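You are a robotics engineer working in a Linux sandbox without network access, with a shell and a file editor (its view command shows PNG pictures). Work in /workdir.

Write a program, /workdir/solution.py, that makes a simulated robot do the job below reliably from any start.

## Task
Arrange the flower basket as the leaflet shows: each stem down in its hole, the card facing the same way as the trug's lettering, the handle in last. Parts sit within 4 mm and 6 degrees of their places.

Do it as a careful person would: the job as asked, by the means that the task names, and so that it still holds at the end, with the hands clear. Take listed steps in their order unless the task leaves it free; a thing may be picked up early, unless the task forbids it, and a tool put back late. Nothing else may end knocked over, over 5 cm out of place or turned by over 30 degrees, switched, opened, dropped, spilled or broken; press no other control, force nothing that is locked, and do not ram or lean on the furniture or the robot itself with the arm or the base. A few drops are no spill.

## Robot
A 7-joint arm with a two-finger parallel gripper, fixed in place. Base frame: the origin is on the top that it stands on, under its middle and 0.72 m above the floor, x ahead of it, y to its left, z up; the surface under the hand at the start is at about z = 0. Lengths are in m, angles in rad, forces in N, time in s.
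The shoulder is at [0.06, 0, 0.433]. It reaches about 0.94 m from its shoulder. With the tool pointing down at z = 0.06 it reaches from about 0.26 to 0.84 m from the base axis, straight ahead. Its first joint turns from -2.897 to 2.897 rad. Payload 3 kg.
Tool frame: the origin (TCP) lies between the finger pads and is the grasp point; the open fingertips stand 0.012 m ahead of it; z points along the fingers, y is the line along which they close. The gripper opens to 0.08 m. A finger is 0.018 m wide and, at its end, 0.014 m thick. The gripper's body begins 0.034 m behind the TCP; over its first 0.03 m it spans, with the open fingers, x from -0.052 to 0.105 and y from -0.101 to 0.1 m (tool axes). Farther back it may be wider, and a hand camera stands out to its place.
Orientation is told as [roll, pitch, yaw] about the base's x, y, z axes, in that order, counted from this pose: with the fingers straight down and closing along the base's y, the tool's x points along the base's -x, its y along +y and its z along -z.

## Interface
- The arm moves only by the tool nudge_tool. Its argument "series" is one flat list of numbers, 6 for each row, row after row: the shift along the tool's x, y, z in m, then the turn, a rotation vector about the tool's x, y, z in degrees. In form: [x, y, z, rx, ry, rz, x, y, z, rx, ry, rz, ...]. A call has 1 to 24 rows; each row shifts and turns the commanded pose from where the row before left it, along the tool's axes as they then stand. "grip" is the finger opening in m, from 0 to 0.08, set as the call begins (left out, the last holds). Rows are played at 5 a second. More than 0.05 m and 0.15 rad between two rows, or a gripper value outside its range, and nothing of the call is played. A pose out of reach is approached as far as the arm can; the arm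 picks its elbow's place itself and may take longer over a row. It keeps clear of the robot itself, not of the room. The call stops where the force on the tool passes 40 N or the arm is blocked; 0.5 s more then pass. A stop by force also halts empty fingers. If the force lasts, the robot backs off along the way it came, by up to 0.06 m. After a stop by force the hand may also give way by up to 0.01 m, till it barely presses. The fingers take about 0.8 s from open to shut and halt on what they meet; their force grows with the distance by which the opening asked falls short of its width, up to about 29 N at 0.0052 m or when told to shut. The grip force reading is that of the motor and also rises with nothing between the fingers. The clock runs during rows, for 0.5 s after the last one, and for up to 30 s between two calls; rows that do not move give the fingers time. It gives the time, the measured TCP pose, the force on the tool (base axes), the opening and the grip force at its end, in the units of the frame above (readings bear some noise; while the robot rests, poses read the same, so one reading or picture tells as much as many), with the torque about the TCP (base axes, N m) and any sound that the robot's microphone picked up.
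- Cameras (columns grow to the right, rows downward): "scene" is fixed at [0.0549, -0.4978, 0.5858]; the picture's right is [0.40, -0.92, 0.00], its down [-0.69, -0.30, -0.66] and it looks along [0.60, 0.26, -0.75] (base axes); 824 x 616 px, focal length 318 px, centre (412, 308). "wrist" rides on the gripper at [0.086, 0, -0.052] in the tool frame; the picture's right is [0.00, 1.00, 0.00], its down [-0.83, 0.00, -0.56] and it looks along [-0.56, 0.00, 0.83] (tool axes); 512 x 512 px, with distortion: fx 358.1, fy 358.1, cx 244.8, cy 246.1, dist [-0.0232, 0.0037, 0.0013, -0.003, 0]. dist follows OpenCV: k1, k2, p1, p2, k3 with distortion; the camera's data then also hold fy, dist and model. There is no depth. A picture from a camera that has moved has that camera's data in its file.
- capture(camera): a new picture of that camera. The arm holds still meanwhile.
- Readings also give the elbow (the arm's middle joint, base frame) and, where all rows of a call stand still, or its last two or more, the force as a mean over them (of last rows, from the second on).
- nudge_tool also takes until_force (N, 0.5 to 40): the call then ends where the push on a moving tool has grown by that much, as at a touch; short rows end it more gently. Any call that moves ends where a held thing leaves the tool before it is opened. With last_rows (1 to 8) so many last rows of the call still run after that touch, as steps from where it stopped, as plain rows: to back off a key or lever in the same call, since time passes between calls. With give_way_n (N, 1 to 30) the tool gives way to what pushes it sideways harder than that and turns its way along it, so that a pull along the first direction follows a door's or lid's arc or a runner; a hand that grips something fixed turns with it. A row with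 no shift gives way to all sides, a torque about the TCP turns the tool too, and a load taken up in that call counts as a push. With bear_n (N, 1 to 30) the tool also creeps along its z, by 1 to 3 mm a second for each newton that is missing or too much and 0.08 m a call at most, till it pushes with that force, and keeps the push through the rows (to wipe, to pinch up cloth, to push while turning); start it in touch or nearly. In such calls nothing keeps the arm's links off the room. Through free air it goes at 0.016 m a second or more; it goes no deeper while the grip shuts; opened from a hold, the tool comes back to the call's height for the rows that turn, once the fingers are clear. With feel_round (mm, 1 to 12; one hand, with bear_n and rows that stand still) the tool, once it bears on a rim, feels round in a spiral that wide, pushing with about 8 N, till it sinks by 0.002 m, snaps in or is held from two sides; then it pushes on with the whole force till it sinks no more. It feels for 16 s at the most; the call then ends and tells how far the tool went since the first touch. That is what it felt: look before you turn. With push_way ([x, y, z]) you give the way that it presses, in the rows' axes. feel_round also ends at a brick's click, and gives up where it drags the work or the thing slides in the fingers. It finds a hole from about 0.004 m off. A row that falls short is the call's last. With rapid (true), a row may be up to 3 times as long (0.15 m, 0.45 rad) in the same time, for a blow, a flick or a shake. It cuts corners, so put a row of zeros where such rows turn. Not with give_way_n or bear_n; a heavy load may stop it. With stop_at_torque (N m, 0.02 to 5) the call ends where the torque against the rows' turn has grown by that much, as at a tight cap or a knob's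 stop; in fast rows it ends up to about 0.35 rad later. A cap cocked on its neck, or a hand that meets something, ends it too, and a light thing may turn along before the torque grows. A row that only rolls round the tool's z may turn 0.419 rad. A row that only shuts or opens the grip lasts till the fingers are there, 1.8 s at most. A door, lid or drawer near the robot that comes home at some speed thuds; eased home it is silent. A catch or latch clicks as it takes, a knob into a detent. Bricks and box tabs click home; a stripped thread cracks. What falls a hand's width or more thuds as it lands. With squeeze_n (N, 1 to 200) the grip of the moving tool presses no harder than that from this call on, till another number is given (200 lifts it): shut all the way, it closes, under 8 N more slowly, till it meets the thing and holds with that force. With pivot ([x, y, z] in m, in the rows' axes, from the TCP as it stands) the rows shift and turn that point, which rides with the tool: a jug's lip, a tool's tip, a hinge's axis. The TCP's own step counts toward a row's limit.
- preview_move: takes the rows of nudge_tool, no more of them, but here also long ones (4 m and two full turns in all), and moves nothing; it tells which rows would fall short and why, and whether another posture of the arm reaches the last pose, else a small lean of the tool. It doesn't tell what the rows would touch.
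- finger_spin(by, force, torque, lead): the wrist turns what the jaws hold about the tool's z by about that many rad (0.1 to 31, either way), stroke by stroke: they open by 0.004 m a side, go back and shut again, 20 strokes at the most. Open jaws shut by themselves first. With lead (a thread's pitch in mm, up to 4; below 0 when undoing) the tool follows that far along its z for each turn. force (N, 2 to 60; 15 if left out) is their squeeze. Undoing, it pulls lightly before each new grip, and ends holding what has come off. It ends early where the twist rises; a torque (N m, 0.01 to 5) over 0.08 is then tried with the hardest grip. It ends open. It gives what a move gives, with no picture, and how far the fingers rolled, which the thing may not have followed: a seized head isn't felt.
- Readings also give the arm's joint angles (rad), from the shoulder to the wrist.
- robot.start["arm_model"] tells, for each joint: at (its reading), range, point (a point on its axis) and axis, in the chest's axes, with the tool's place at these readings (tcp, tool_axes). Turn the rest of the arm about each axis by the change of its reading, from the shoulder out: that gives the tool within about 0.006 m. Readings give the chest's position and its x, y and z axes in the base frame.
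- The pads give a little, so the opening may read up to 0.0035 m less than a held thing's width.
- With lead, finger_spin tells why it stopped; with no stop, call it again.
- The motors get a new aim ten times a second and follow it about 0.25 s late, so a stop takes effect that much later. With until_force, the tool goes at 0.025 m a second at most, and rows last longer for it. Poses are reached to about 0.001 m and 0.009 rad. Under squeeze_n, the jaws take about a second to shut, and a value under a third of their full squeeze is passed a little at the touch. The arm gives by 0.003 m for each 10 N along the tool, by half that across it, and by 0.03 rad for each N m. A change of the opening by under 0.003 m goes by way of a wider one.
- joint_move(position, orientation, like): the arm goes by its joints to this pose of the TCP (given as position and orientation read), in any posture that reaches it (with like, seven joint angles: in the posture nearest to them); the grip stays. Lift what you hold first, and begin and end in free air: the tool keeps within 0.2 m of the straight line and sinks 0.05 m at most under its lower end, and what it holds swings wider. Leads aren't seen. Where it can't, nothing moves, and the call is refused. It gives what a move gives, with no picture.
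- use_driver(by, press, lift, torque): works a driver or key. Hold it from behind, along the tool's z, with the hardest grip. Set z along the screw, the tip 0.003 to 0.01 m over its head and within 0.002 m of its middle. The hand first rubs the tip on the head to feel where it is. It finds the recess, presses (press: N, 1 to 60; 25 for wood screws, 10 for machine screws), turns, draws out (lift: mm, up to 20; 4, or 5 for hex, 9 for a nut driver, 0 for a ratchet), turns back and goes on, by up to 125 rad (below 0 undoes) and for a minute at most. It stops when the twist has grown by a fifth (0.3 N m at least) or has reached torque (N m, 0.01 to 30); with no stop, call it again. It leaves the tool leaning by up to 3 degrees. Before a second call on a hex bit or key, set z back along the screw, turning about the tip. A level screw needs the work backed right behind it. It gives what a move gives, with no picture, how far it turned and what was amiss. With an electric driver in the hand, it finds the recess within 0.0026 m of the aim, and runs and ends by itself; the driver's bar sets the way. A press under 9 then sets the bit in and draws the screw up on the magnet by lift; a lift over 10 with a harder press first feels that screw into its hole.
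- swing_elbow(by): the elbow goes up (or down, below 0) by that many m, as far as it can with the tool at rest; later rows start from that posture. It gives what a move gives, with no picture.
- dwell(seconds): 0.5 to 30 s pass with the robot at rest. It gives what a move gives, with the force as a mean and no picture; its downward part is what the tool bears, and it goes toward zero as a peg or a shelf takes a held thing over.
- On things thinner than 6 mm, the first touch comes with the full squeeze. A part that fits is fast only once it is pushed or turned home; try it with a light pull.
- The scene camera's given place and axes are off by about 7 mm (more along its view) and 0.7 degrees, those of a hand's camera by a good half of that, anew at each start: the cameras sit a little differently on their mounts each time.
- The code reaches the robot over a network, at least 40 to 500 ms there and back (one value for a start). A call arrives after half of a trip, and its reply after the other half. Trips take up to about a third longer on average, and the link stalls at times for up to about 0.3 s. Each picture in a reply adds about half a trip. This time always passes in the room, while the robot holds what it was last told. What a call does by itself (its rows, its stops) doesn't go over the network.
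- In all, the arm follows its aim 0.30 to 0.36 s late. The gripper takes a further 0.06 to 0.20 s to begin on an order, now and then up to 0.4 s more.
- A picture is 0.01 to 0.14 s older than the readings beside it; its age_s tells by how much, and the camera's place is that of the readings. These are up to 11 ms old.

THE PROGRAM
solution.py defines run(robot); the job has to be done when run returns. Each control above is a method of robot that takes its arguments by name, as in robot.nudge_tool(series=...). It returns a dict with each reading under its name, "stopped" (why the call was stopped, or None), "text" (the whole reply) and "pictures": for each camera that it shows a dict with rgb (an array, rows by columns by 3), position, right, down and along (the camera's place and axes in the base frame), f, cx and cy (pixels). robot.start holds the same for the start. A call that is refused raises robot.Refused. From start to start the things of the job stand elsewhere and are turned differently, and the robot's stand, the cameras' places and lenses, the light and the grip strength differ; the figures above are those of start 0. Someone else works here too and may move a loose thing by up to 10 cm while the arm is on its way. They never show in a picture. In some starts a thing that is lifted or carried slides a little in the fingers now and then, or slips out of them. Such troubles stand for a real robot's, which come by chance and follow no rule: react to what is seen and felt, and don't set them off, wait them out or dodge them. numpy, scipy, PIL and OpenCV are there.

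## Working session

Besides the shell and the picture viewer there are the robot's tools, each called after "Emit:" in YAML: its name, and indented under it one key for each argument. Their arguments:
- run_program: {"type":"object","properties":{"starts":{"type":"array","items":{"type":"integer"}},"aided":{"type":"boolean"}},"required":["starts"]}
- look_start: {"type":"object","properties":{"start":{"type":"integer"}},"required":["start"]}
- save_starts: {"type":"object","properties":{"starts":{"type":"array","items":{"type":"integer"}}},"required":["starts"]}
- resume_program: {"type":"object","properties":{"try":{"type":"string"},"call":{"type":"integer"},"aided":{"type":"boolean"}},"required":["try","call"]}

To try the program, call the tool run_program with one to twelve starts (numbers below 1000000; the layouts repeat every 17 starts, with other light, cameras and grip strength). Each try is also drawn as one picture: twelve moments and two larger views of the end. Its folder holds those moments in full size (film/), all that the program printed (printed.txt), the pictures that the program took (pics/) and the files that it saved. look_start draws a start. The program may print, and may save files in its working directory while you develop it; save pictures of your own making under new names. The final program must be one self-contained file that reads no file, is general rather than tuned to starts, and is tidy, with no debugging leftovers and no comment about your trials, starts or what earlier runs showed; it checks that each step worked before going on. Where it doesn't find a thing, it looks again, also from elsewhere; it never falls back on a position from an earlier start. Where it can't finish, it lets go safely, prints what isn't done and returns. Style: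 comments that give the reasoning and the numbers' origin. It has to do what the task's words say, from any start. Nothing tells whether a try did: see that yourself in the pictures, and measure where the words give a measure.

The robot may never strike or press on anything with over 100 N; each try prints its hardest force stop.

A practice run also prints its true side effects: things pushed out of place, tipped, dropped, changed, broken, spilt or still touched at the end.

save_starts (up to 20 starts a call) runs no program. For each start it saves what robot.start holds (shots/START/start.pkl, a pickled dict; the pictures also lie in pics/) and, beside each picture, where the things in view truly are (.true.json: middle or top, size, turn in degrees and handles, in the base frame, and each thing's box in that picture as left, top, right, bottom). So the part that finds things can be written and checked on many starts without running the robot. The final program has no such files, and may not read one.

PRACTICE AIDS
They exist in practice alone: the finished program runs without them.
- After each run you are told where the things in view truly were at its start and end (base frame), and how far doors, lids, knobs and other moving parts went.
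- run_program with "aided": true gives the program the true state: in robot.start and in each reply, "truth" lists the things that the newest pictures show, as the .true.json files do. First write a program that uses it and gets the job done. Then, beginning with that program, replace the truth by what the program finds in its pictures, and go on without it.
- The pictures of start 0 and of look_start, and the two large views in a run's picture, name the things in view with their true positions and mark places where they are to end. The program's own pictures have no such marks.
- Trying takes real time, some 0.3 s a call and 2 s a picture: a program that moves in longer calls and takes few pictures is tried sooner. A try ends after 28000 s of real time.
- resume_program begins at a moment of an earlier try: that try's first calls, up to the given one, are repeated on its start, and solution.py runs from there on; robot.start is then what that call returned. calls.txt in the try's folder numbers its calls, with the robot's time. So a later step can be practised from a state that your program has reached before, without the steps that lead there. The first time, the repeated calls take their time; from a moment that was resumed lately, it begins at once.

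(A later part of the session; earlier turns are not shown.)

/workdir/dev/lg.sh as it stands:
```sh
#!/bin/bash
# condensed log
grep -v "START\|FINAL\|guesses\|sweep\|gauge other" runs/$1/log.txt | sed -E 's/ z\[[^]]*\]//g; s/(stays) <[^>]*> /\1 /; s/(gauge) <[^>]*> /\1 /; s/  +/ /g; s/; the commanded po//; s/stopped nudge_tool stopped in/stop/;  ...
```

```bash
cd /workdir; dev/lg.sh 015_start12 170 | head -90; echo; dev/lg.sh 015_start11 170 | head -60; cat dev/x_exp.py
```

```text
[0|0|13] PLAN brick in the trug 1.14 <brick [ 0.44 -0.305 0.029] err[ 0.7 -0.4 -0. ] dtilt0 dyaw0.1> -12/w54/z54/o80
[6|23|13] stays <brick [ 0.44 -0.306 0.029] err[ 0.5 -1.1 -0. ] dtilt0 dyaw0.2> 1 0.897 1 0.000772
[8|30|13] reached <brick [ 0.44 -0.306 0.029] err[ 0.5 -1.1 -0. ] dtilt0 dyaw0.2> [ 0.2 -0.2 -0.3] [-0.6 0. 0. ]
[9|32|13] gripped 0.0536 0.054
[15|51|16] POSTURE off [-0.22 0. 0.22 -0. 0. 0.01 0. ]
[18|56|16] gauge rigid 1.18 0.957
[18|56|16] gauge <brick [0.329 0.084 0.158] err[ 0.5 0. -1. ] dtilt1 dyaw-0.0> [-0.3 -0. 1.3] [ 0.3 0.3 -0.2] 0.0536
[19|56|19] REFUSED joint_move it found no way there; nothing moved {'position': array([0.329, 0. , 0.184]), 'orientation': array([0.005, 0.204, 1.561]), 'like': array([ 1
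[21|66|19] go failed True False [ 1.044 0.51 -1.105 2.679 -2.197 -0.497 -0.384] [ 1.1273 0.6354 -1.0167 2.6378 -2.0645 -0.3774 0.726 ]
[22|69|19] go failed True True [ 1.178 0.681 -1.068 2.656 -1.967 -0.419 0.632] [ 1.1273 0.6354 -1.0167 2.6378 -2.0645 -0.3774 0.726 ]
[26|76|21] stays <trug [0.329 0.039 0.025] err[-0.1 -0.4 0. ] dtilt0 dyaw-0.4> 2 0 0 0
[28|80|21] above <brick [0.329 0.039 0.084] err[-0. -0.1 -1.9] dtilt0 dyaw-0.4>
[30|88|21] felt <brick [0.329 0.038 0.04 ] err[ 0.3 0.3 -1.8] dtilt0 dyaw-0.4> [0.1 0.4] depth 38.8 of 0.038 [ 0.2 -0.7 0.1] False False
[40|110|24] stays <trug [0.329 0.038 0.025] err[-0.1 -0.8 0. ] dtilt0 dyaw-0.4> 2 0.898 0.826 0.000356
[40|110|24] stays <brick [0.329 0.038 0.041] err[ 0.3 -0.6 0. ] dtilt0 dyaw-0.4> 2 0.971 0.756 0.000478
[40|110|24] stays <brick [0.329 0.038 0.041] err[ 0.4 -0.5 0. ] dtilt0 dyaw-0.4> 2 0.971 0.756 7.57e-05
[42|115|25] stays <trug [0.329 0.038 0.025] err[-0.1 -0.7 0. ] dtilt0 dyaw-0.4> 3 0.933 0.884 0.000102
[42|115|25] stays <brick [0.329 0.038 0.041] err[ 0.2 -0.6 0. ] dtilt0 dyaw-0.4> 3 0.967 0.833 0.000131
[42|115|25] stays <brick [0.329 0.039 0.041] err[ 0.1 -0.5 -0. ] dtilt0 dyaw-0.4> 2 0.976 0.756 0.000133
[42|115|27] PLAN handle in the trug 0.0761 <handle [ 0.301 -0.263 0.109] err[ 1.3 0.1 -0.1] dtilt0 dyaw0.6> 50/w14/z195/o40
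[47|126|28] stays <handle [ 0.3 -0.264 0.109] err[ 0.5 -0.5 -0.2] dtilt0 dyaw-0.2> 1 0.612 1 0.00315
[49|132|28] reached <handle [ 0.3 -0.264 0.109] err[ 0.5 -0.5 -0.2] dtilt0 dyaw-0.2> [ 0.4 0. -0.3] [ 1.1 -0.1 -0.4]
[50|134|28] gripped 0.0133 0.014
[51|137|28] tilt 0 model 0.265 w 13.3
[52|139|28] tilt 0 model 0.316 w 13.3
[53|143|30] tilt 2 model 0.197 w 13.3
[53|143|30] POSTURE off [-0.26 -0. 0.26 0. 0. 0. -0. ]
[54|146|30] tilt 0 model 2.39 w 13.3
[55|148|30] tilt 0 model 0.0381 w 13.3
[56|150|30] tilt 55 model 0.0381 w 79.8
[57|152|30] tilt 55 model 0.0381 w 79.8
[58|153|30] tilt 55 model 0.0381 w 0.1
[58|153|30] MISHAP the handle slipped out
[67|168|32] stays <daisy [0.143 0.481 0.012] err[ 0.8 0.2 -0.2] dtilt0> 4 0.85 1 0.000161
[67|168|32] stays <daisy [0.184 0.229 0.015] err[ 0.5 -0.1 -0.8] dtilt-0> 4 0.87 0.867 0.000633
[69|172|33] settle <handle [0.008 0.296 0.123] FALSE? dtilt45 dyaw177.6> 2 0.584 0.339 [0.03 0.16 0. ]
[79|194|35] settle <handle [0.684 0.214 0.043] FALSE? dtilt32 dyaw166.3> 2 0.02 0 [-0.03]
[83|206|36] POSTURE off [ 0.18 -0. -0.18 0. -0.01 -0. 0.01]
[84|206|38] settle <handle [0.285 0.265 0.148] FALSE? dtilt31 dyaw-76.1> 2 0.523 0.0783 [-0.25 -0.12 -0.14]
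[89|221|54] settle <handle [0.008 0.296 0.123] FALSE? dtilt44 dyaw177.6> 2 0.584 0.339 [ 0.08 0.16 -0.04]
[93|244|56] settle <handle [0.367 0.338 0.208] FALSE? dtilt28 dyaw73.5> 2 0.0413 0.0144 [-0.28]
[98|259|58] settle <handle [0.468 0.425 0.033] FALSE? dtilt40 dyaw73.8> 2 0.0453 0.0107 [-0.24]
[151|401|87] settle <handle [0.008 0.296 0.123] FALSE? dtilt45 dyaw177.6> 2 0.584 0.339 [ 0.07 0.16 -0.04]
[157|416|89] settle <handle [0.147 0.593 0.039] FALSE? dtilt39 dyaw5.9> 2 0.233 0.0844 [-0.17]
[162|428|91] settle <handle [0.285 0.414 0.137] FALSE? dtilt53 dyaw-98.5> 2 0.478 0.0989 [-0.21 -0.11 -0.15]
[164|434|91] Traceback (most recent call last):
 File "solution.py", line 2822, in run
 job.build()
 ~~~~~~~~~^^
 File "solution.py", line 2885, in b
 build(job)
 ~~~~~^^^^^
 File "solution.py", line 2710, in build
 self.world.review(place)
 ~~~~~~~~~~~~~~~~~^^^^^^^
 File "solution.py", line 1843, in review
 self._find_missing(place[None], (0.16, 0.3, 0.5))
 ~~~~~~~~~~~~~~~~~~^^^^^^^^^^^^^^^^^^^^^^^^^^^^^^^
 File "solution.py", line 1761, in _find_missing
 self.find(kind)
 ~~~~~~~~~^^^^^^
 File "solution.py", line 1662, in find
 and self.confirm(guess) and self.vacant()(guess.anchor[None])[0]:
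 ~~~~~~~~~~~~^^^^^^^
 File "solution.py", line 1634, in confirm
 views, before = self.near_views(thing), Thing(thing.kind, thing.frame)
 ~~~~~~~~~~~~~~~^^^^^^^
 File "solution.py", line 1574, in near_views
 picture = self.look(middle, directions, costs + 3 * repeated(directions, views), (0.26, 0.31, 0.37))
 File "solution.py", line 1518, in look
 return self.eyes.look(target, directions, costs, distances, self.obstacles(), self.unseen)
 ~~~~~~~~~~~~~~^^^^^^^^^^^^^^^^^^^^^^^^^^^^^^^^^^^^^^^^^^^^^^^^^^^^^^^^^^^^^^^^^^^^^
 File "solution.py", line 911, in look
 return self.snap() if self.arm.go_to_any(tools, cost, obstacles, height) else None
 ~~~~~~~~~^^
 File "solution.py", line 896, in snap
 return self.keep(self.shoot())
 ~~~~~~~~~~^^
 File "solution.py", line 2800, in _snap2
 p=_snap(self); p.call=_S['calls']; _S['pics'].append(dict(call=p.call,tool=self.arm.tool,width=self.arm.width,joints=self.arm.joints,truth=_S['truth'],held=self.held)); 
 File "solution.py", line 885, in shoot
 return Picture(self.robot.capture(camera="wrist")["pictures"]["wrist"], self.wrist)
 ~~~~~~~~~~~~~~~~~~^^^^^^^^^^^^^^^^
 File "solution.py", line 2788, in call
 if _S['t']>_S['cap'] or _time.process_time()>1500: _S['cap']+=40; raise Trouble('dev cap')
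 ^^^^^^^^^^^^^^^^^^^^^^^^
<run_path>.Trouble: dev cap

[164|434|91] cpu 91.5

[0|0|7] PLAN brick in the trug 0.449 <brick [ 0.211 -0.317 0.037] err[ 0.4 -0.5 -0. ] dtilt0 dyaw-179.4> 0/w54/z54/o80
[5|15|7] stays <brick [ 0.212 -0.317 0.037] err[ 0.6 -0. -0. ] dtilt0 dyaw-179.4> 1 0.953 1 0.000478
[7|22|7] reached <brick [ 0.212 -0.317 0.037] err[ 0.6 -0. -0. ] dtilt0 dyaw-179.4> [-1.1 -0.1 -1. ] [ 0.8 0.8 -0.6]
[8|24|7] gripped 0.0536 0.054
[13|38|10] gauge rigid 1.21 0.946
[13|38|10] gauge <brick [0.458 0.01 0.111] err[ 0.3 0.4 -0.9] dtilt0 dyaw0.6> [0. 0.2 0.3] [-0.5 0.2 -0.2] 0.0536
[15|41|10] stays <trug [ 0.433 -0.015 0.025] err[ 0.3 0.3 -0. ] dtilt0 dyaw0.6> 2 0 0 0
[20|50|10] above <brick [ 0.433 -0.015 0.084] err[ 0.2 -0.5 -0.8] dtilt-1 dyaw0.7>
[22|58|10] felt <brick [ 0.433 -0.014 0.041] err[ 0.5 -0.5 -0.1] dtilt-1 dyaw0.7> [0.4 0.1] depth 38.1 of 0.038 [ 0.2 -0.1 1.6] False False
[29|74|12] stays <trug [ 0.433 -0.015 0.025] err[ 0.5 0.3 -0. ] dtilt0 dyaw0.6> 2 0.983 0.847 0.000222
[29|74|12] stays <brick [ 0.433 -0.014 0.041] err[ 0.8 0.1 -0. ] dtilt0 dyaw0.7> 2 0.92 0.565 0.00125
[29|74|12] stays <brick [ 0.433 -0.014 0.041] err[ 0.7 0.2 -0. ] dtilt0 dyaw0.7> 2 0.909 0.565 0.000154
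[29|74|12] stays <trug [ 0.433 -0.015 0.025] err[ 0.5 0.3 -0. ] dtilt0 dyaw0.6> 2 0.983 0.847 1.46e-05
[29|74|12] stays <brick [ 0.433 -0.014 0.041] err[ 0.7 0.2 -0. ] dtilt0 dyaw0.7> 2 0.914 0.565 2.98e-05
[29|74|12] stays <brick [ 0.433 -0.014 0.041] err[ 0.7 0.2 -0. ] dtilt0 dyaw0.7> 2 0.914 0.565 7.02e-06
[29|74|16] PLAN card in hole 3 of the front row 0.608 <card [ 0.308 -0.322 0.045] err[-0.4 0.2 -0. ] dtilt-1 dyaw-1.1> 16/w40/z66/o58
[34|93|18] stays <card [ 0.307 -0.322 0.045] err[-0.6 0.1 -0.2] dtilt-1 dyaw-0.5> 1 0.62 0.798 0.00058
[36|99|18] reached <card [ 0.307 -0.322 0.045] err[-0.6 0.1 -0.2] dtilt-1 dyaw-0.5> [ 0.5 -0.1 0.5] [-0.4 0.5 0.2]
[37|101|18] gripped 0.0398 0.04
[45|123|21] MISHAP the card slipped out
[52|135|23] stays <daisy [0.461 0.16 0.015] err[-0.5 -0.2 -1.3] dtilt-1> 3 0.882 1 0.00179
[52|135|23] stays <pink rose [0.403 0.103 0.015] err[ 0.4 -0. -0.1] dtilt-0> 3 0.93 1 0.000658
[54|140|24] settle <card [0.446 0.321 0.001] err[-0.3 -0.2 -1.5] dtilt3 dyaw-179.2> 2 0.954 1 [0.89 0.89 0.16]
[54|140|24] PLAN card in hole 3 of the front row inf None None
[54|140|24] PLAN card in hole 3 of the front row inf None None
[54|140|24] PLAN card in its block 1.12 <card [0.446 0.321 0.001] err[-0.3 -0.2 -1.5] dtilt3 dyaw0.8> -90/w40/z63/o54
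[57|147|24] stays <card [0.443 0.323 0.002] err[-2.8 1.8 -1.4] dtilt3 dyaw0.9> 1 0.634 1 0.00324
[59|154|24] stop row 6: touchs [-0.8, -0.5, -0.2]
[59|154|24] reached <card [0.443 0.323 0.002] FALSE? dtilt5 dyaw2.9> [ 0.9 0.1 -1.6] [-0.8 -0.5 -0.2]
[60|156|24] no grip 0
[62|160|24] MISHAP the fingers did not get the card
[67|171|25] stays <flower board [0.646 0.214 0.017] err[ 0.2 0.5 -0. ] dtilt0 dyaw0.5> 2 0.893 0.953 0.0011
[67|171|25] stays <daisy [0.461 0.16 0.015] err[-0.5 0.5 -0.9] dtilt-1> 2 0.906 1 0.000932
[67|171|26] stays <pink rose [0.404 0.103 0.015] err[0.9 0.5 0.1] dtilt0> 2 0.941 1 0.00079
[69|177|27] settle <card [0.501 0.321 0.003] err[-0.1 0.2 -0. ] dtilt3 dyaw-179.9> 2 0.95 1 [0.89 0.88 0.08]
[69|177|27] PLAN card in hole 3 of the front row inf None None
[69|177|27] PLAN card in hole 3 of the front row inf None None
[69|177|27] PLAN card in its block 1.01 <card [0.501 0.321 0.003] err[-0.1 0.2 -0. ] dtilt3 dyaw0.1> -90/w40/z63/o54
[72|186|28] stays <card [0.5 0.323 0.003] err[-1.4 1.7 0.1] dtilt3 dyaw-0.0> 1 0.762 1 0.00202
[75|197|28] stop row 16: touch [0.5, -0.4, -0.2]
[75|197|28] reached <card [0.5 0.323 0.003] err[-1.4 1.7 0.1] dtilt3 dyaw-0.0> [ 0.4 -0.1 4.6] [ 0.5 -0.4 -0.2]
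[76|199|28] gripped 0.0392 0.04
[81|215|29] gauge rigid 0.675 0.598
[81|215|29] gauge <card [ 0.308 -0.322 0.231] err[-0.1 -0.2 -2.4] dtilt-3 dyaw0.5> [ 0.8 -0.1 0.7] [ 0.5 -0.5 -0.3] 0.0392
[83|218|30] stays <trug [ 0.434 -0.015 0.025] err[ 0.6 0.1 -0. ] dtilt0 dyaw0.8> 2 0.938 1 0.000637
[83|218|30] stays <brick [ 0.433 -0.014 0.041] err[ 0.9 0. -0. ] dtilt0 dyaw0.8> 2 0 0 0
[88|227|30] above <card [ 0.309 -0.322 0.078] err[ 0.7 0.1 -1.9] dtilt-3 dyaw-0.1>
[90|234|30] felt <card [ 0.309 -0.322 0.045] err[ 0.9 -0. -2.7] dtilt-3 dyaw-0.2> [ 1. -0.3] depth 27.7 of 0.028 [-0.4 -1. -0.8] False False
[99|262|33] POSTURE off [ 0.21 -0. -0.21 0. -0.01 -0.01 0.01]
[101|264|33] stays <trug [ 0.434 -0.015 0.025] err[ 0.6 0.1 -0. ] dtilt0 dyaw0.8> 0 0 0 0
[101|264|33] stays <brick [ 0.433 -0.014 0.041] err[ 0.9 0. -0. ] dtilt0 dyaw0.8> 0 0 0 0
[101|264|34] stays <card [ 0.308 -0.321 0.045] err[-1.7 -0.2 0. ] dtilt-1 dyaw-0.5> 2 0.696 0.809 0.00181
[101|264|35] PLAN card in hole 3 of the front row 0.378 <card [ 0.308 -0.321 0.045] err[-1.7 -0.2 0. ] dtilt-1 dyaw-0.5> 45/w40/z66/o58
[105|273|35] stays <card [ 0.308 -0.321 0.045] err[-1.6 -0.2 0.1] dtilt-1 dyaw-0.4> 1 0.488 0.812 0.000345
[107|279|35] reached <card [ 0.308 -0.321 0.045] err[-1.6 -0.2 0.1] dtilt-1 dyaw-0.4> [ 0.8 -0.4 -0.1] [ 0.4 0.5 -0.9]
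[108|281|35] gripped 0.0397 0.04
[113|293|37] gauge rigid 0.503 0.434
[113|293|37] gauge <card [ 0.437 -0.019 0.164] err[ 0.9 -0.6 -0.2] dtilt-1 dyaw-0.4> [-0. 0. 0.2] [ 0.1 -0.3 -0.2] 0.0397
[115|296|37] stays <trug [ 0.434 -0.015 0.025] err[ 0.6 0.1 -0. ] dtilt0 dyaw0.8> 2 0.0833 0.00962 1.96e-05
[115|296|37] stays <brick [ 0.433 -0.014 0.041] err[ 0.8 0.4 -0. ] dtilt0 dyaw0.8> 2 0.938 1 0.000464

# experiment
_run0=run
def run(robot):
    global STEPS
    C=_pickle.loads(_CACHE).get(_key(robot.start)); k=C['k'] if C else -1; S=STEPS; _S['cap']=430
    Job.save_hemmed_in=lambda s:None
    take=_Spy._take
    def _take(s,o):
        take(s,o)
        if _S.get('job') and _S['job'].world.held and _S['job'].world.held.kind is HANDLE:
            t=[t for t in o.get('truth') or [] if 'cane' in t['name']]; j=_S['job']
            if t: note('    tilt',t[0].get('tilt'),'model',np.degrees(np.arccos((j.arm.tool@inverse(j.hand.grasp))[2,2])),'w',1000*o.get('grip_width',0))
    _Spy._take=_take
    def rolls(*rs,**kw):
        HOLDS[HANDLE]=self_clear(HANDLE,[hold_at((0,0,BAR_Z),2*WRAP,0.04,0.01*abs(lean),lean,s*r,depth=d)._replace(**kw) for r in rs for s in (1,-1) for lean in (0,-15,15,-30,30) for d in (0,0.004,0.008)])
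    def drop(job,kind):
        show=Hand._show
        def once(s,move):
            if s.world.held.kind is not kind: return show(s,move)
            Hand._show=show
            g,c=job.resting_places(SUNFLOWER); spot=carry(g[c.argmin()],(0,0,0.07))
            tools=pose(spot*(1,1,0)+(0,0,0.04),yaws(30))@s.grasp
            job.arm.go_to_any(tools,np.zeros(len(tools)),s.world.obstacles(),0.0)
            s.arm.grip(0.08); s.arm.shift(0.03*UP); s.arm.grip(0.0); s.keep()
        Hand._show=once
    build=Job.build
    def b(job):
        _S['job']=job
        global STEPS
        if k<0: return
        if k in (0,2,3,5):
            {0:lambda:rolls(0),2:lambda:rolls(90),3:lambda:rolls(45),5:lambda:rolls(20,squeeze=6,rough=False)}[k]()
            if k==5:
                g=Arm.grip; Arm.grip=lambda s,o,sq=FULL: g(s,o,6 if o==0 else FULL)
            p=Hand.pick
            def pick(s,*a):
                p(s,*a)
                for _ in range(5): s.eyes.shoot(); s.arm.robot.dwell(seconds=8)
            Hand.pick=pick
            job.advance(S[-1]); return
        if k in (4,7):
            c={4:(0.538,0.081),7:(0.247,0.537)}[k]
            for _ in range(4):
                th=min(job.world.all_of(*ROSES),key=lambda t:norm(t.anchor[:2]-c))
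                if norm(th.anchor[:2]-c)>0.04: break
                try: job.lay_anew(th)
                except Mishap as m:
                    note('MISHAP',m)
                    for p in m.places: job.world.review(p)
                    job.empty_hand()
            return
        if k==10: STEPS=S[:2]
        if k in (11,13): STEPS=S[:2]; drop(job,CARD)
        if k==12: STEPS=(S[0],S[-1]); rolls(0,20,35,50,65,80,90); drop(job,HANDLE)
        build(job)
    Job.build=b
    _run0(robot)
```

```bash
cd /workdir; ls runs | tail -60 | tr '\n' ' '; echo; for r in runs/01[2-4]_start*; do echo -n "$r: "; grep -c "gripped" $r/log.txt | tr '\n' ' '; grep "MISHAP" $r/log.txt | sed -E 's/^\[[^]]*\] MISHAP //' | tr '\n' ';' | cut -c1-260; echo; done; ls runs/015_start12 runs/015_start12/film
```

```text
009_start15 009_start2 009_start3 009_start5 009_start7 009_start8 009_start9 010_start11 010_start13 010_start16 011_start0 011_start1 011_start10 011_start12 011_start2 011_start3 011_start4 011_start5 011_start6 011_start7 011_start8 011_start9 012_start0 012_start4 013_start0 013_start1 013_start10 013_start11 013_start2 013_start3 013_start4 013_start5 013_start6 013_start7 013_start8 013_start9 014_start17 014_start19 014_start20 014_start21 014_start22 014_start23 014_start24 014_start25 014_start26 014_start27 014_start28 014_start35 015_start0 015_start10 015_start11 015_start12 015_start19 015_start2 015_start20 015_start22 015_start3 015_start4 015_start5 015_start7 
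runs/012_start0: 2 the fingers did not get the pink rose;the fingers did not get the pink rose;the fingers did not get the pink rose;the fingers did not get the pink rose;the fingers did not get the pink rose;the fingers did not get the pink rose;the fingers did not get the pink

runs/012_start4: 2 the fingers did not get the pink rose;the fingers did not get the pink rose;the pink rose is no longer where it was;the pink rose is no longer where it was;the pink rose is no longer where it was;the pink rose is no longer where it was;the pink rose is no long

runs/013_start0: 4 the daisy is not in its place;

runs/013_start1: 2 there is no room to set the lavender down as it is held;there is no room to set the lavender down as it is held;there is no room to set the lavender down as it is held;there is no room to set the lavender down as it is held;there is no room to set the lavender

runs/013_start10: 4 the daisy is not in its place;

runs/013_start11: 5 the sunflower did not go into its place;the red rose is not in its place;

runs/013_start2: 5 the brick slipped out;the brick slipped out;the daisy is not in its place;

runs/013_start3: 0 the arm found no way;the arm found no way;the arm found no way;the arm found no way;the arm found no way;the arm found no way;the arm found no way;

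runs/013_start4: 2 the arm found no way;the arm found no way;the arm found no way;the arm found no way;the arm found no way;the arm found no way;the arm found no way;

runs/013_start5: 1 the arm found no way;

runs/013_start6: 1 the arm found no way;the arm found no way;the arm found no way;the arm found no way;the arm found no way;the arm found no way;the arm found no way;

runs/013_start7: 5 the pink rose is no longer where it was;the pink rose slipped out;the pink rose slipped out;the fingers did not get the pink rose;the pink rose is no longer where it was;the pink rose is no longer where it was;

runs/013_start8: 0 the arm found no way;the arm found no way;the arm found no way;the arm found no way;the arm found no way;the arm found no way;the arm found no way;

runs/013_start9: 4 the red rose is not in its place;the red rose is no longer where it was;the red rose slipped out;

runs/014_start17: 15 
runs/014_start19: 0 
runs/014_start20: 0 
runs/014_start21: 16 the fingers did not get the pink rose;the fingers did not get the pink rose;the fingers did not get the pink rose;the fingers did not get the pink rose;the fingers did not get the pink rose;the fingers did not get the pink rose;the pink rose is not where it wa

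runs/014_start22: 0 
runs/014_start23: 3 the trug is no longer where it was;the card is out of the hand's reach;no card was found;no card was found;no card was found;no card was found;no card was found;no card was found;no card was found;no card was found;

runs/014_start24: 7 the fingers did not get the pink rose;the fingers did not get the red rose;the fingers did not get the red rose;the fingers did not get the red rose;the fingers did not get the red rose;the fingers did not get the red rose;the fingers did not get the red rose;

runs/014_start25: 2 the arm found no way;there is no room to set the card down as it is held;there is no room to set the card down as it is held;there is no room to set the card down as it is held;there is no room to set the card down as it is held;there is no room to set the car

runs/014_start26: 1 the arm found no way;there is no room to set the brick down as it is held;there is no room to set the brick down as it is held;there is no room to set the brick down as it is held;there is no room to set the brick down as it is held;there is no room to set the

runs/014_start27: 1 the card is out of the hand's reach;the card is out of the hand's reach;the card is out of the hand's reach;the card is out of the hand's reach;the card is out of the hand's reach;the card is out of the hand's reach;the card is out of the hand's reach;the card

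runs/014_start28: 18 the pink rose is no longer where it was;the sunflower is no longer where it was;no card was found;no card was found;no card was found;no card was found;the sunflower is not in its place;no card was found;no card was found;no card was found;the arm found no way

runs/014_start35: 3 the fingers did not get the daisy;the fingers did not get the daisy;the card slipped out;the card is out of the hand's reach;the card is out of the hand's reach;the card is out of the hand's reach;the card is out of the hand's reach;the card is out of the hand

runs/015_start12:
calls.txt
end.pkl
film
film.png
log.txt
pics
printed.txt
solution.py

runs/015_start12/film:
00_0s.png
01_28s.png
02_56s.png
03_79s.png
04_101s.png
05_134s.png
06_162s.png
07_206s.png
08_259s.png
09_307s.png
10_387s.png
11_434s.png
```

```bash
cd /workdir; cat parts/65_things* parts/72_search*
```

```text
# ---------------------------------------------------------------------------------------------
# The things of the job. Their measures were taken from calibrated pictures of the hand's camera.
# ---------------------------------------------------------------------------------------------

# A convex piece of one colour; its outline is checked every spacing m and counts by trust.
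Part = namedtuple("Part", "colour points spacing trust", defaults=(0.004, 1.0))


@dataclass(eq=False)
class Kind:
    name: str
    parts: list        # what a fit sees
    shape: Shape       # what the hand keeps off
    marks: list        # for a search: each a colour, points that have it, and points that do not
    anchor: tuple      # where a search begins: colours, point, and radius (None: stands flat)
    turns: np.ndarray  # the orientations that a search tries
    end_on: tuple = (1, 0, 0)  # how badly it shows from along each of its axes
    writing: tuple = None      # half length, -y and z of its line of writing
    drum: tuple = None         # a flower's head: from z, to z, radius


@dataclass(eq=False)
class Thing:
    kind: Kind
    frame: np.ndarray

    def shape(self, frame=None):
        frame = self.frame if frame is None else frame
        boxes, balls = self.kind.shape
        return Shape([(frame @ own, half) for own, half in boxes], carry_balls(frame, balls))

    def balls(self, tool):
        """The thing as balls in a tool's axes; each box is filled with them."""
        balls = [self.kind.shape.balls[::2]]
        for frame, half in self.kind.shape.boxes:
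            radius = np.clip(half.min(), 0.003, 0.01)
            inner = lattice(*[np.linspace(-each, each, int(1.2 * each / radius) + 2)
                              for each in np.maximum(half - radius, 0)])
            balls.append(np.column_stack([carry(frame, inner), np.full(len(inner), radius)]))
        return carry_balls(inverse(tool) @ self.frame, np.concatenate(balls))

    @property
    def upright(self):
        return self.frame[2, 2] > 0.7

    @property
    def anchor(self):
        return carry(self.frame, self.kind.anchor[1])

    @property
    def points(self):
        return carry(self.frame, np.concatenate([part.points for part in self.kind.parts]))

    @property
    def middle(self):
        return (self.points.min(0) + self.points.max(0)) / 2


def lattice(xs, ys, zs):
    return np.array(list(itertools.product(*map(np.atleast_1d, (xs, ys, zs)))), float)


def corners(low, high, bevel=0.0):
    middle, half = np.add(low, high) / 2, np.subtract(high, low) / 2
    insets = bevel * (1 - np.eye(3)) if bevel else np.zeros((1, 3))
    return (middle + lattice(*[(-1, 1)] * 3) * (half - insets[:, None])).reshape(-1, 3)


def lathe(*profile, count=20):
    """Rings round the z axis, each given as (z, radius) in mm."""
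    ring = heading(np.arange(count) * 2 * np.pi / count)
    return np.concatenate([z * UP + radius * ring for z, radius in profile]) / 1000


def tube(start, end, radius):
    first, second = across(unit(np.subtract(end, start)))
    ring = lathe((0, 1000 * radius), count=12)[:, :2] @ np.array([first, second])
    return np.concatenate([start + ring, end + ring])


def stem(length):
    """A flower's stem or the card's pick: 3.9 mm thick, with a round tip."""
    return lathe((0.4, 1), (2, 1.95), (length, 1.95), count=12)


def rim(half_x, half_y, z):
    """Points round a rectangle."""
    return np.concatenate([lattice(half_x * np.linspace(-0.85, 0.85, 5), (-half_y, half_y), z),
                           lattice((-half_x, half_x), half_y * np.linspace(-0.7, 0.7, 3), z)])


def solid(*spans):
    return [box(np.eye(4), low, high) for low, high in spans]


def yaws(step, whole=360):
    return spin(np.radians(np.arange(0, whole, step))[:, None] * UP)


ON_ITS_BACK = spin((-np.pi / 2, 0, 0))
STEM = 0.002

# The trug: origin under its middle, x along it, the lettering on its -y side.
TRUG_SPAN = (-0.1255, -0.0375, 0), (0.1255, 0.0375, 0.05)
TRUG = Kind("trug", [Part("blue", corners(*TRUG_SPAN))], Shape(solid(TRUG_SPAN)),
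            [("blue", rim(0.118, 0.031, 0.048), rim(0.15, 0.062, 0.04))],
            (("blue", "green"), (0, 0, 0.045), None), yaws(6, 180), writing=(0.05, 0.0375, 0.026))
TRUG_FLOOR = 0.012

# The brick: origin under its middle, x along it; five holes in each of two rows.
BRICK_SPAN = (-0.1, -0.027, 0), (0.1, 0.027, 0.058)
BRICK = Kind("brick", [Part("green", corners(*BRICK_SPAN, 0.0012))], Shape(solid(BRICK_SPAN)),
             [("green", rim(0.092, 0.02, 0.05), rim(0.125, 0.052, 0.045))],
             (("green",), (0, 0, 0.05), None), yaws(6, 180))
BRICK_TOP, HOLE_PITCH, HOLE_ROW, HOLE_DEPTH = 0.058, 0.04, 0.016, 0.028

# The two boards: origin under the middle; the flowers' one has three rails, the other three blocks.
BOARD_TOP = 0.008
BOARD_SPAN = (-0.145, -0.1, 0), (0.145, 0.1, BOARD_TOP)
RAILS = [((-half, y - 0.012, 0), (half, y + 0.012, 0.034))
         for half, y in ((0.117, -0.06), (0.117, 0.01), (0.062, 0.075))]
BLOCKS = [((x - 0.013, y - 0.013, 0), (x + 0.013, y + 0.013, 0.036))
          for x, y in ((-0.113, 0.07), (0.113, 0.07), (0, 0.023))]
RACK, BOARD = (Kind(name, [Part("wood", corners(*BOARD_SPAN), 0.008)], Shape(solid(BOARD_SPAN, *on_it)),
                    [("wood", rim(0.135, 0.09, 0.008), rim(0.165, 0.12, 0.008))],
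                    (("wood", "green"), (0, 0, 0.008), None), yaws(6, 180))
               for name, on_it in (("flower board", RAILS), ("handle board", BLOCKS)))

# The leaflet: origin under the middle of its front foot, y toward the wall. It leans back.
LEAFLET_LEAN, LEAFLET_HALF, LEAFLET_HEIGHT, LEAFLET_DEPTH = 0.468, 0.21, 0.297, 0.193
SHEET, _ALONG = pose(rotation=spin((-LEAFLET_LEAN, 0, 0))), np.linspace(-0.2, 0.2, 12)
LEAFLET = Kind(
    "leaflet", [Part("pale", carry(SHEET, lattice((-LEAFLET_HALF, LEAFLET_HALF), 0, (0, LEAFLET_HEIGHT))), 0.008)],
    Shape([box(SHEET, (-LEAFLET_HALF, -0.003, 0), (LEAFLET_HALF, 0.1, LEAFLET_HEIGHT + 0.003))]),
    [("pale", carry(SHEET, lattice(_ALONG, 0, 0.01)), lattice(_ALONG, -0.015, 0)),
     *[("pale", *(carry(SHEET, lattice(side * x, 0, (0.015, 0.035, 0.055, 0.075))) for x in (0.198, 0.235)))
       for side in (-1, 1)]],
    (("pale",), (0, 0.006, 0.012), None), yaws(2))

# The handle: origin between the tips of its legs, x along its bar, z up.
LEG_X, BAR_Z, CANE, WRAP, WRAP_HALF, BEND = 0.113, 0.195, 0.005, 0.007, 0.036, 0.06
_ANGLES = np.linspace(0, np.pi / 2, 5)
_HALF_ARCH = np.array([(LEG_X, 0, 0.028), (LEG_X, 0, 0.08), *np.column_stack(
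    [LEG_X - BEND + BEND * np.cos(_ANGLES), 0 * _ANGLES, BAR_Z - BEND + BEND * np.sin(_ANGLES)]),
    (WRAP_HALF, 0, BAR_Z)])
CANES = [(a * (side, 1, 1), b * (side, 1, 1)) for side in (-1, 1) for a, b in zip(_HALF_ARCH, _HALF_ARCH[1:])]
TIPS = [(np.array((x, 0, 0)), np.array((x, 0, 0.028))) for x in (-LEG_X, LEG_X)]
_WRAP = (-WRAP_HALF, 0, BAR_Z), (WRAP_HALF, 0, BAR_Z)
HANDLE = Kind(
    "handle", [Part("purple", tube(*_WRAP, WRAP), 0.002)] + [Part("wood", tube(a, b, CANE)) for a, b in CANES],
    Shape(balls=np.concatenate([rod(*_WRAP, WRAP)] + [rod(a, b, CANE + 0.001) for a, b in CANES + TIPS])),
    [("purple", lattice(np.linspace(-0.03, 0.03, 7), 0, BAR_Z),
      np.concatenate([lattice((-0.048, 0.048), 0, BAR_Z), lattice(0, (-0.02, 0.02), BAR_Z)])),
     ("wood", np.array([(a + b) / 2 for a, b in CANES]), lattice((-0.14, 0.14), 0, (0.1, 0.17)))],
    (("purple",), (0, 0, BAR_Z), 0.018), np.concatenate([yaws(3, 180), yaws(3) @ ON_ITS_BACK]),
    end_on=(1.5, 0, 1.5))

# The card: origin at the tip of its pick, z up, the print on its -y side.
CARD_SPAN = (-0.02, -0.0026, 0.0455), (0.02, 0, 0.074)
CARD = Kind(
    "card", [Part("card", corners(*CARD_SPAN), 0.002), Part("wood", stem(45.5), 0.003)],
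    Shape(solid(CARD_SPAN), rod((0, 0, STEM), (0, 0, 0.045), STEM)),
    [("card", lattice((-0.016, -0.009, 0.009, 0.016), -0.0013, (0.048, 0.06, 0.07)),
      np.concatenate([lattice((-0.028, 0.028), 0, (0.05, 0.068)), lattice((-0.012, 0.012), 0, (0.034, 0.084))])),
     ("wood", lattice(0, 0, (0.01, 0.02, 0.03, 0.038)), np.zeros((0, 3)))],
    (("card",), (0, 0, 0.06), 0.017), np.concatenate([yaws(6, 180), yaws(6) @ ON_ITS_BACK]),
    end_on=(1.5, 0, 2), writing=(0.016, 0.0026, 0.053))

# Flowers: origin at the stem's tip, z toward the head. A search tries 1500 even directions.
_RISE = np.linspace(-0.9999, 0.9999, 1500)
_AXES = heading(np.arange(1500) * 2.39996) * np.sqrt(1 - _RISE[:, None] ** 2) + _RISE[:, None] * UP
ANY_AXIS = spin(unit(np.cross(UP, _AXES)) * np.arccos(_RISE)[:, None])


def flower(name, colours, calyx, head, drum):
    """A flower from the (z, radius) profiles of its calyx and its head, in mm. To the touch the
    head is a drum, given as (from z, to z, radius)."""
    neck, (widest, radius) = calyx[0][0], max(head, key=lambda ring: ring[1])
    middle = (head[0][0] + head[-1][0]) / 2
    parts = [Part("green", stem(neck), 0.002),
             Part(colours[0], lathe(*head), 0.002, 0.15), Part("green", lathe(*calyx), 0.002, 0.15)]
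    along = np.linspace(3, calyx[-1][0], 12)
    inner = [(z, 0.7 * r) for z, r in head[1:] if r > 0.6 * radius]
    marks = [(colours[0], lathe(*inner, count=6), lathe((widest, 1.4 * radius + 6), count=8)),
             ("green", lattice(0, 0, along / 1000), lathe((along[3], 12), (along[6], 12), count=5))]
    balls = [rod((0, 0, STEM), (0, 0, neck / 1000), STEM)]
    low, high, wide = drum
    for z, r in calyx + [(z, wide) for z in np.linspace(low + 3, high - 3, (high - low) // 6)]:
        ring = lathe((z, max(r - 3, 0)), count=int(max(1, 1.3 * (r - 3))))
        balls.append(np.column_stack([ring, np.full(len(ring), 0.003)]))
    return Kind(name, parts, Shape(balls=np.concatenate(balls)), marks,
                (colours, (0, 0, middle / 1000), max(radius, 14) / 1000), ANY_AXIS, end_on=(0, 0, 2),
                drum=np.array(drum) / 1000)


_ROSE = ([(46.5, 4), (51, 7)], [(52.5, 8), (56, 12), (60, 14.5), (66, 14), (69.5, 10.3), (71, 4)],
         (54, 72, 15))
RED_ROSE, PINK_ROSE = flower("red rose", ("red",), *_ROSE), flower("pink rose", ("pink",), *_ROSE)
DAISY = flower("daisy", ("pale", "yellow"), [(86.5, 4.5), (93, 7)],
               [(94, 5), (97, 13), (102, 19.5), (105, 18)], (95, 108, 20))
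SUNFLOWER = flower("sunflower", ("yellow",), [(120.5, 4.5), (127, 7)],
                   [(128, 7), (131, 17), (136, 26.3), (138.5, 25)], (129, 142, 27))
LAVENDER = flower("lavender", ("purple",), [(87, 2.1), (89, 2.1)],
                  [(89, 3), (93, 7.4), (103, 7.1), (112, 6.7), (121, 6.1), (130, 5.3), (138, 4.6),
                   (142.5, 2.5)], (90, 145, 7))
ROSES = (RED_ROSE, PINK_ROSE)


def lying(kind, point, yaw, floor=0.0, tip_floor=0.0):
    """A flower that lies with its head at a point and its stem trailing behind a heading; its x
    points down. With no floor for the tip it balances level on its head, as roses do."""
    low, high, radius = kind.drum
    rise = 0 if tip_floor is None else np.arctan((floor + radius - tip_floor - STEM) / (low - STEM))
    rotation = spin(yaw * UP) @ spin((0, np.pi / 2 - rise, 0))
    head = (point[0], point[1], floor + radius * np.cos(rise) + (high - low) / 2 * np.sin(rise))
    return pose(head, rotation) @ pose((0, 0, -(low + high) / 2))


# ---------------------------------------------------------------------------------------------
# Searching pictures for a kind of thing.
# ---------------------------------------------------------------------------------------------


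def evidence(pictures, colour, points):
    """How well points fit a colour, over the pictures that show them; near ones count more."""
    total, count = np.zeros(points.shape[:-1]), np.zeros(points.shape[:-1])
    for picture in pictures:
        pixels = picture.pixels(points)
        weight = picture.sample(picture.clear, pixels) * np.minimum(picture.scale(points) / 700, 2)
        total += weight * picture.sample(picture.mask(colour), pixels)
        count += weight
    # What one picture alone shows is less sure than what several agree on.
    return (total + 0.05) / (count + 0.25)


def score(kind, frames, pictures):
    """Near 1 for a pose that fits the pictures well; near 0 if any of the marks does not."""
    total = 1.0
    for colour, inner, outer in kind.marks:
        fit = evidence(pictures, colour, carry(frames, np.concatenate([inner, outer])))
        spilt = fit[..., len(inner):].sum(-1) / max(len(outer), 1)
        total *= np.maximum(fit[..., :len(inner)].mean(-1) - spilt, 0) + 0.02
    return total ** (1 / len(kind.marks))


def showing(pictures, point, within=0.9):
    """The pictures that have a point in view, nearest first."""
    near = [each for each in pictures if each.shows(each.pixels(point)) and norm(each.eye - point) < within]
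    return sorted(near, key=lambda each: norm(each.eye - point))


def climb(kind, frame, pictures):
    """The best pose near a frame and its score, by random trials in ever smaller steps."""
    chance, anchor = np.random.default_rng(0), pose(kind.anchor[1])
    steps = (0.003,) * 3 + (0.06,) * 3 if kind.anchor[2] else (0.006, 0.006, 0, 0, 0, 0.04)
    for size in (1, 1, 0.7, 0.5, 0.35, 0.25):
        trials = chance.normal(size=(120, 6)) * steps * size
        trials[0] = 0
        frames = frame @ anchor @ pose(trials[:, :3], spin(trials[:, 3:])) @ inverse(anchor)
        scores = score(kind, frames, pictures)
        frame = frames[scores.argmax()]
    return scores.max(), frame


def blob_seeds(kind, pictures, possible):
    """Places where several pictures agree on a patch of the anchor's colour and size."""
    colours, anchor, radius = kind.anchor
    heights, found = np.arange(0.005, anchor[2] + 0.06, 0.005), [np.zeros((0, 3))]
    for picture, colour in itertools.product(pictures, colours):
        patches = cv2.morphologyEx(picture.mask(colour) & picture.clear, cv2.MORPH_CLOSE, disc(2))
        _, _, stats, middles = cv2.connectedComponentsWithStats((patches > 127).astype(np.uint8))
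        for area, ray in zip(stats[1:, 4], picture.rays(middles[1:])):
            if ray[2] < -0.3 and area > 12:
                places = picture.eye + ray * ((heights - picture.eye[2]) / ray[2])[:, None]
                size = area / (np.pi * (radius * picture.scale(places)) ** 2)
                found.append(places[(size > 0.04) & (size < 5)])
    places = np.concatenate(found)
    places = places[possible(places)]
    probes = places[:, None] + np.concatenate([0.3 * radius * cone(1.5, count=4), 2.2 * radius * cone(1.5, count=8)])
    fit = sum(evidence(pictures, colour, probes) for colour in colours)
    # Something of the same colour may lie close by on one side.
    return best_apart(places, fit[:, :4].mean(1) - np.sort(fit[:, 4:])[:, :6].mean(1), 0.2, 0.022, 14)


def best_apart(places, scores, level, apart, most):
    """The best-scoring places, no two of them nearer than apart."""
    chosen, scores = [], scores.copy()
    while len(chosen) < most and scores.max(initial=0) > level:
        chosen.append(places[scores.argmax()])
        scores[norm(places - chosen[-1]) < apart] = 0
    return chosen


def search(kind, pictures, possible):
    """Things of a kind that the pictures show, each with its score, best first."""
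    colours, anchor, radius = kind.anchor
    if radius:
        groups = [seed[None] for seed in blob_seeds(kind, pictures, possible)]
    else:
        # A big thing stands flat: try it on every second cell that has its colour on it or next to it.
        places = GROUND + anchor[2] * UP
        coloured = ndimage.binary_dilation(sum(evidence(pictures, colour, places) for colour in colours) > 0.5)
        places = places[::2, ::2][coloured[::2, ::2]]
        places = places[possible(places)]
        if not len(places):
            return []
        rough = replace(kind, marks=[(colour, inner[::2], outer[::2]) for colour, inner, outer in kind.marks])
        scores = np.max([score(rough, pose(places - turn @ anchor, turn), pictures)
                         for turn in kind.turns[::2]], 0)
        groups = [places[norm(places - seed) < 0.03] for seed in best_apart(places, scores, 0.2, 0.06, 5)]
    found = []
    for places in groups:
        near = showing(pictures, places[0])[:6]
        frames = pose(places[:, None] - kind.turns @ anchor, kind.turns).reshape(-1, 4, 4)
        frames = frames[frames[:, 2, 3] > -0.006]
        if near and len(frames):
            fit, frame = climb(kind, frames[score(kind, frames, near).argmax()], near)
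            found.append((fit, Thing(kind, frame)))
    chosen = []
    for fit, thing in sorted(found, key=lambda each: -each[0]):
        if all(norm(thing.anchor - other.anchor) > 1.5 * (radius or 0.08) for _, other in chosen):
            chosen.append((fit, thing))
    return chosen


def search_leaflet(pictures, others):
    """The leaflet's likeliest pose and its score. It has the other things just in front of it, the
    first of them within 0.5 m. Only its margin is blank, so it takes every cell to find it."""
    near = GROUND[norm(GROUND - others[0]) < 0.5]
    places = near[evidence(pictures, "pale", near + 0.01 * UP) > 0.3]
    frames = pose(places[:, None], LEAFLET.turns).reshape(-1, 4, 4)
    frames = frames[(carry(inverse(frames), others)[..., 1] < 0).all(1)]
    if not len(frames):
        return []
    fit, frame = climb(LEAFLET, frames[score(LEAFLET, frames, pictures).argmax()], pictures)
    return [(fit, Thing(LEAFLET, frame))]


def tell_board(board, pictures):
    """Settles which board it is and which way round: rails and blocks are of a redder wood."""
    grid = lattice(np.linspace(-0.13, 0.13, 27), np.linspace(-0.09, 0.09, 37), 0.032)
    red, count = np.zeros(len(grid)), np.full(len(grid), 1e-6)
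    for picture in showing(pictures, board.frame[:3, 3], 0.65):
        pixels = picture.pixels(carry(board.frame, grid))
        r, g, b = picture.sample(picture.balanced(), pixels).T
        weight = picture.shows(pixels) * picture.sample(picture.mask("wood"), pixels)
        red += weight * np.clip((r - g) / np.maximum(r - b, 1e-3), 0, 1)
        count += weight
    seen = count > 0.5
    red = red[seen] / count[seen] - np.mean(red[seen] / count[seen])
    fits = []
    for kind, turn in itertools.product((RACK, BOARD), (np.eye(4), HALF_TURN)):
        raised = Obstacles([Thing(kind, turn).shape()]).point_gap(grid[seen]) < 0
        fits.append((unit(red) @ unit(raised - raised.mean()), kind, board.frame @ turn))
    fit, board.kind, board.frame = max(fits, key=lambda each: each[0])
    return fit


def tell_front(thing, pictures):
    """Turns a thing's frame so that its writing is on the -y side; tells whether the pictures
    settle that. From one 2 mm to the next along a line of writing the shade changes by 7 % or
    more, on a blank side by under 3 %."""
    (half, depth, height), votes = thing.kind.writing, []
    line = lattice(np.arange(-half, half, 0.002), -depth, height + np.linspace(-0.004, 0.004, 5))
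    for sign, frame in ((1, thing.frame), (-1, thing.frame @ HALF_TURN)):
        points = carry(frame, line)
        for picture in pictures:
            pixels = picture.pixels(points)
            facing = -frame[:3, 1] @ unit(picture.eye - points[0]) * picture.scale(points[0])
            if facing > 550 and picture.shows(pixels).all():
                shade = np.log(picture.sample(picture.balanced(), pixels).sum(1)).reshape(-1, 5)
                change = np.median(np.abs(np.diff(shade, axis=0)).max(1))
                votes.append(sign * np.clip((change - 0.045) / 0.03, -0.5, 1))
    if sum(votes) < 0:
        thing.frame = thing.frame @ HALF_TURN
    return abs(sum(votes)) > 0.4
```

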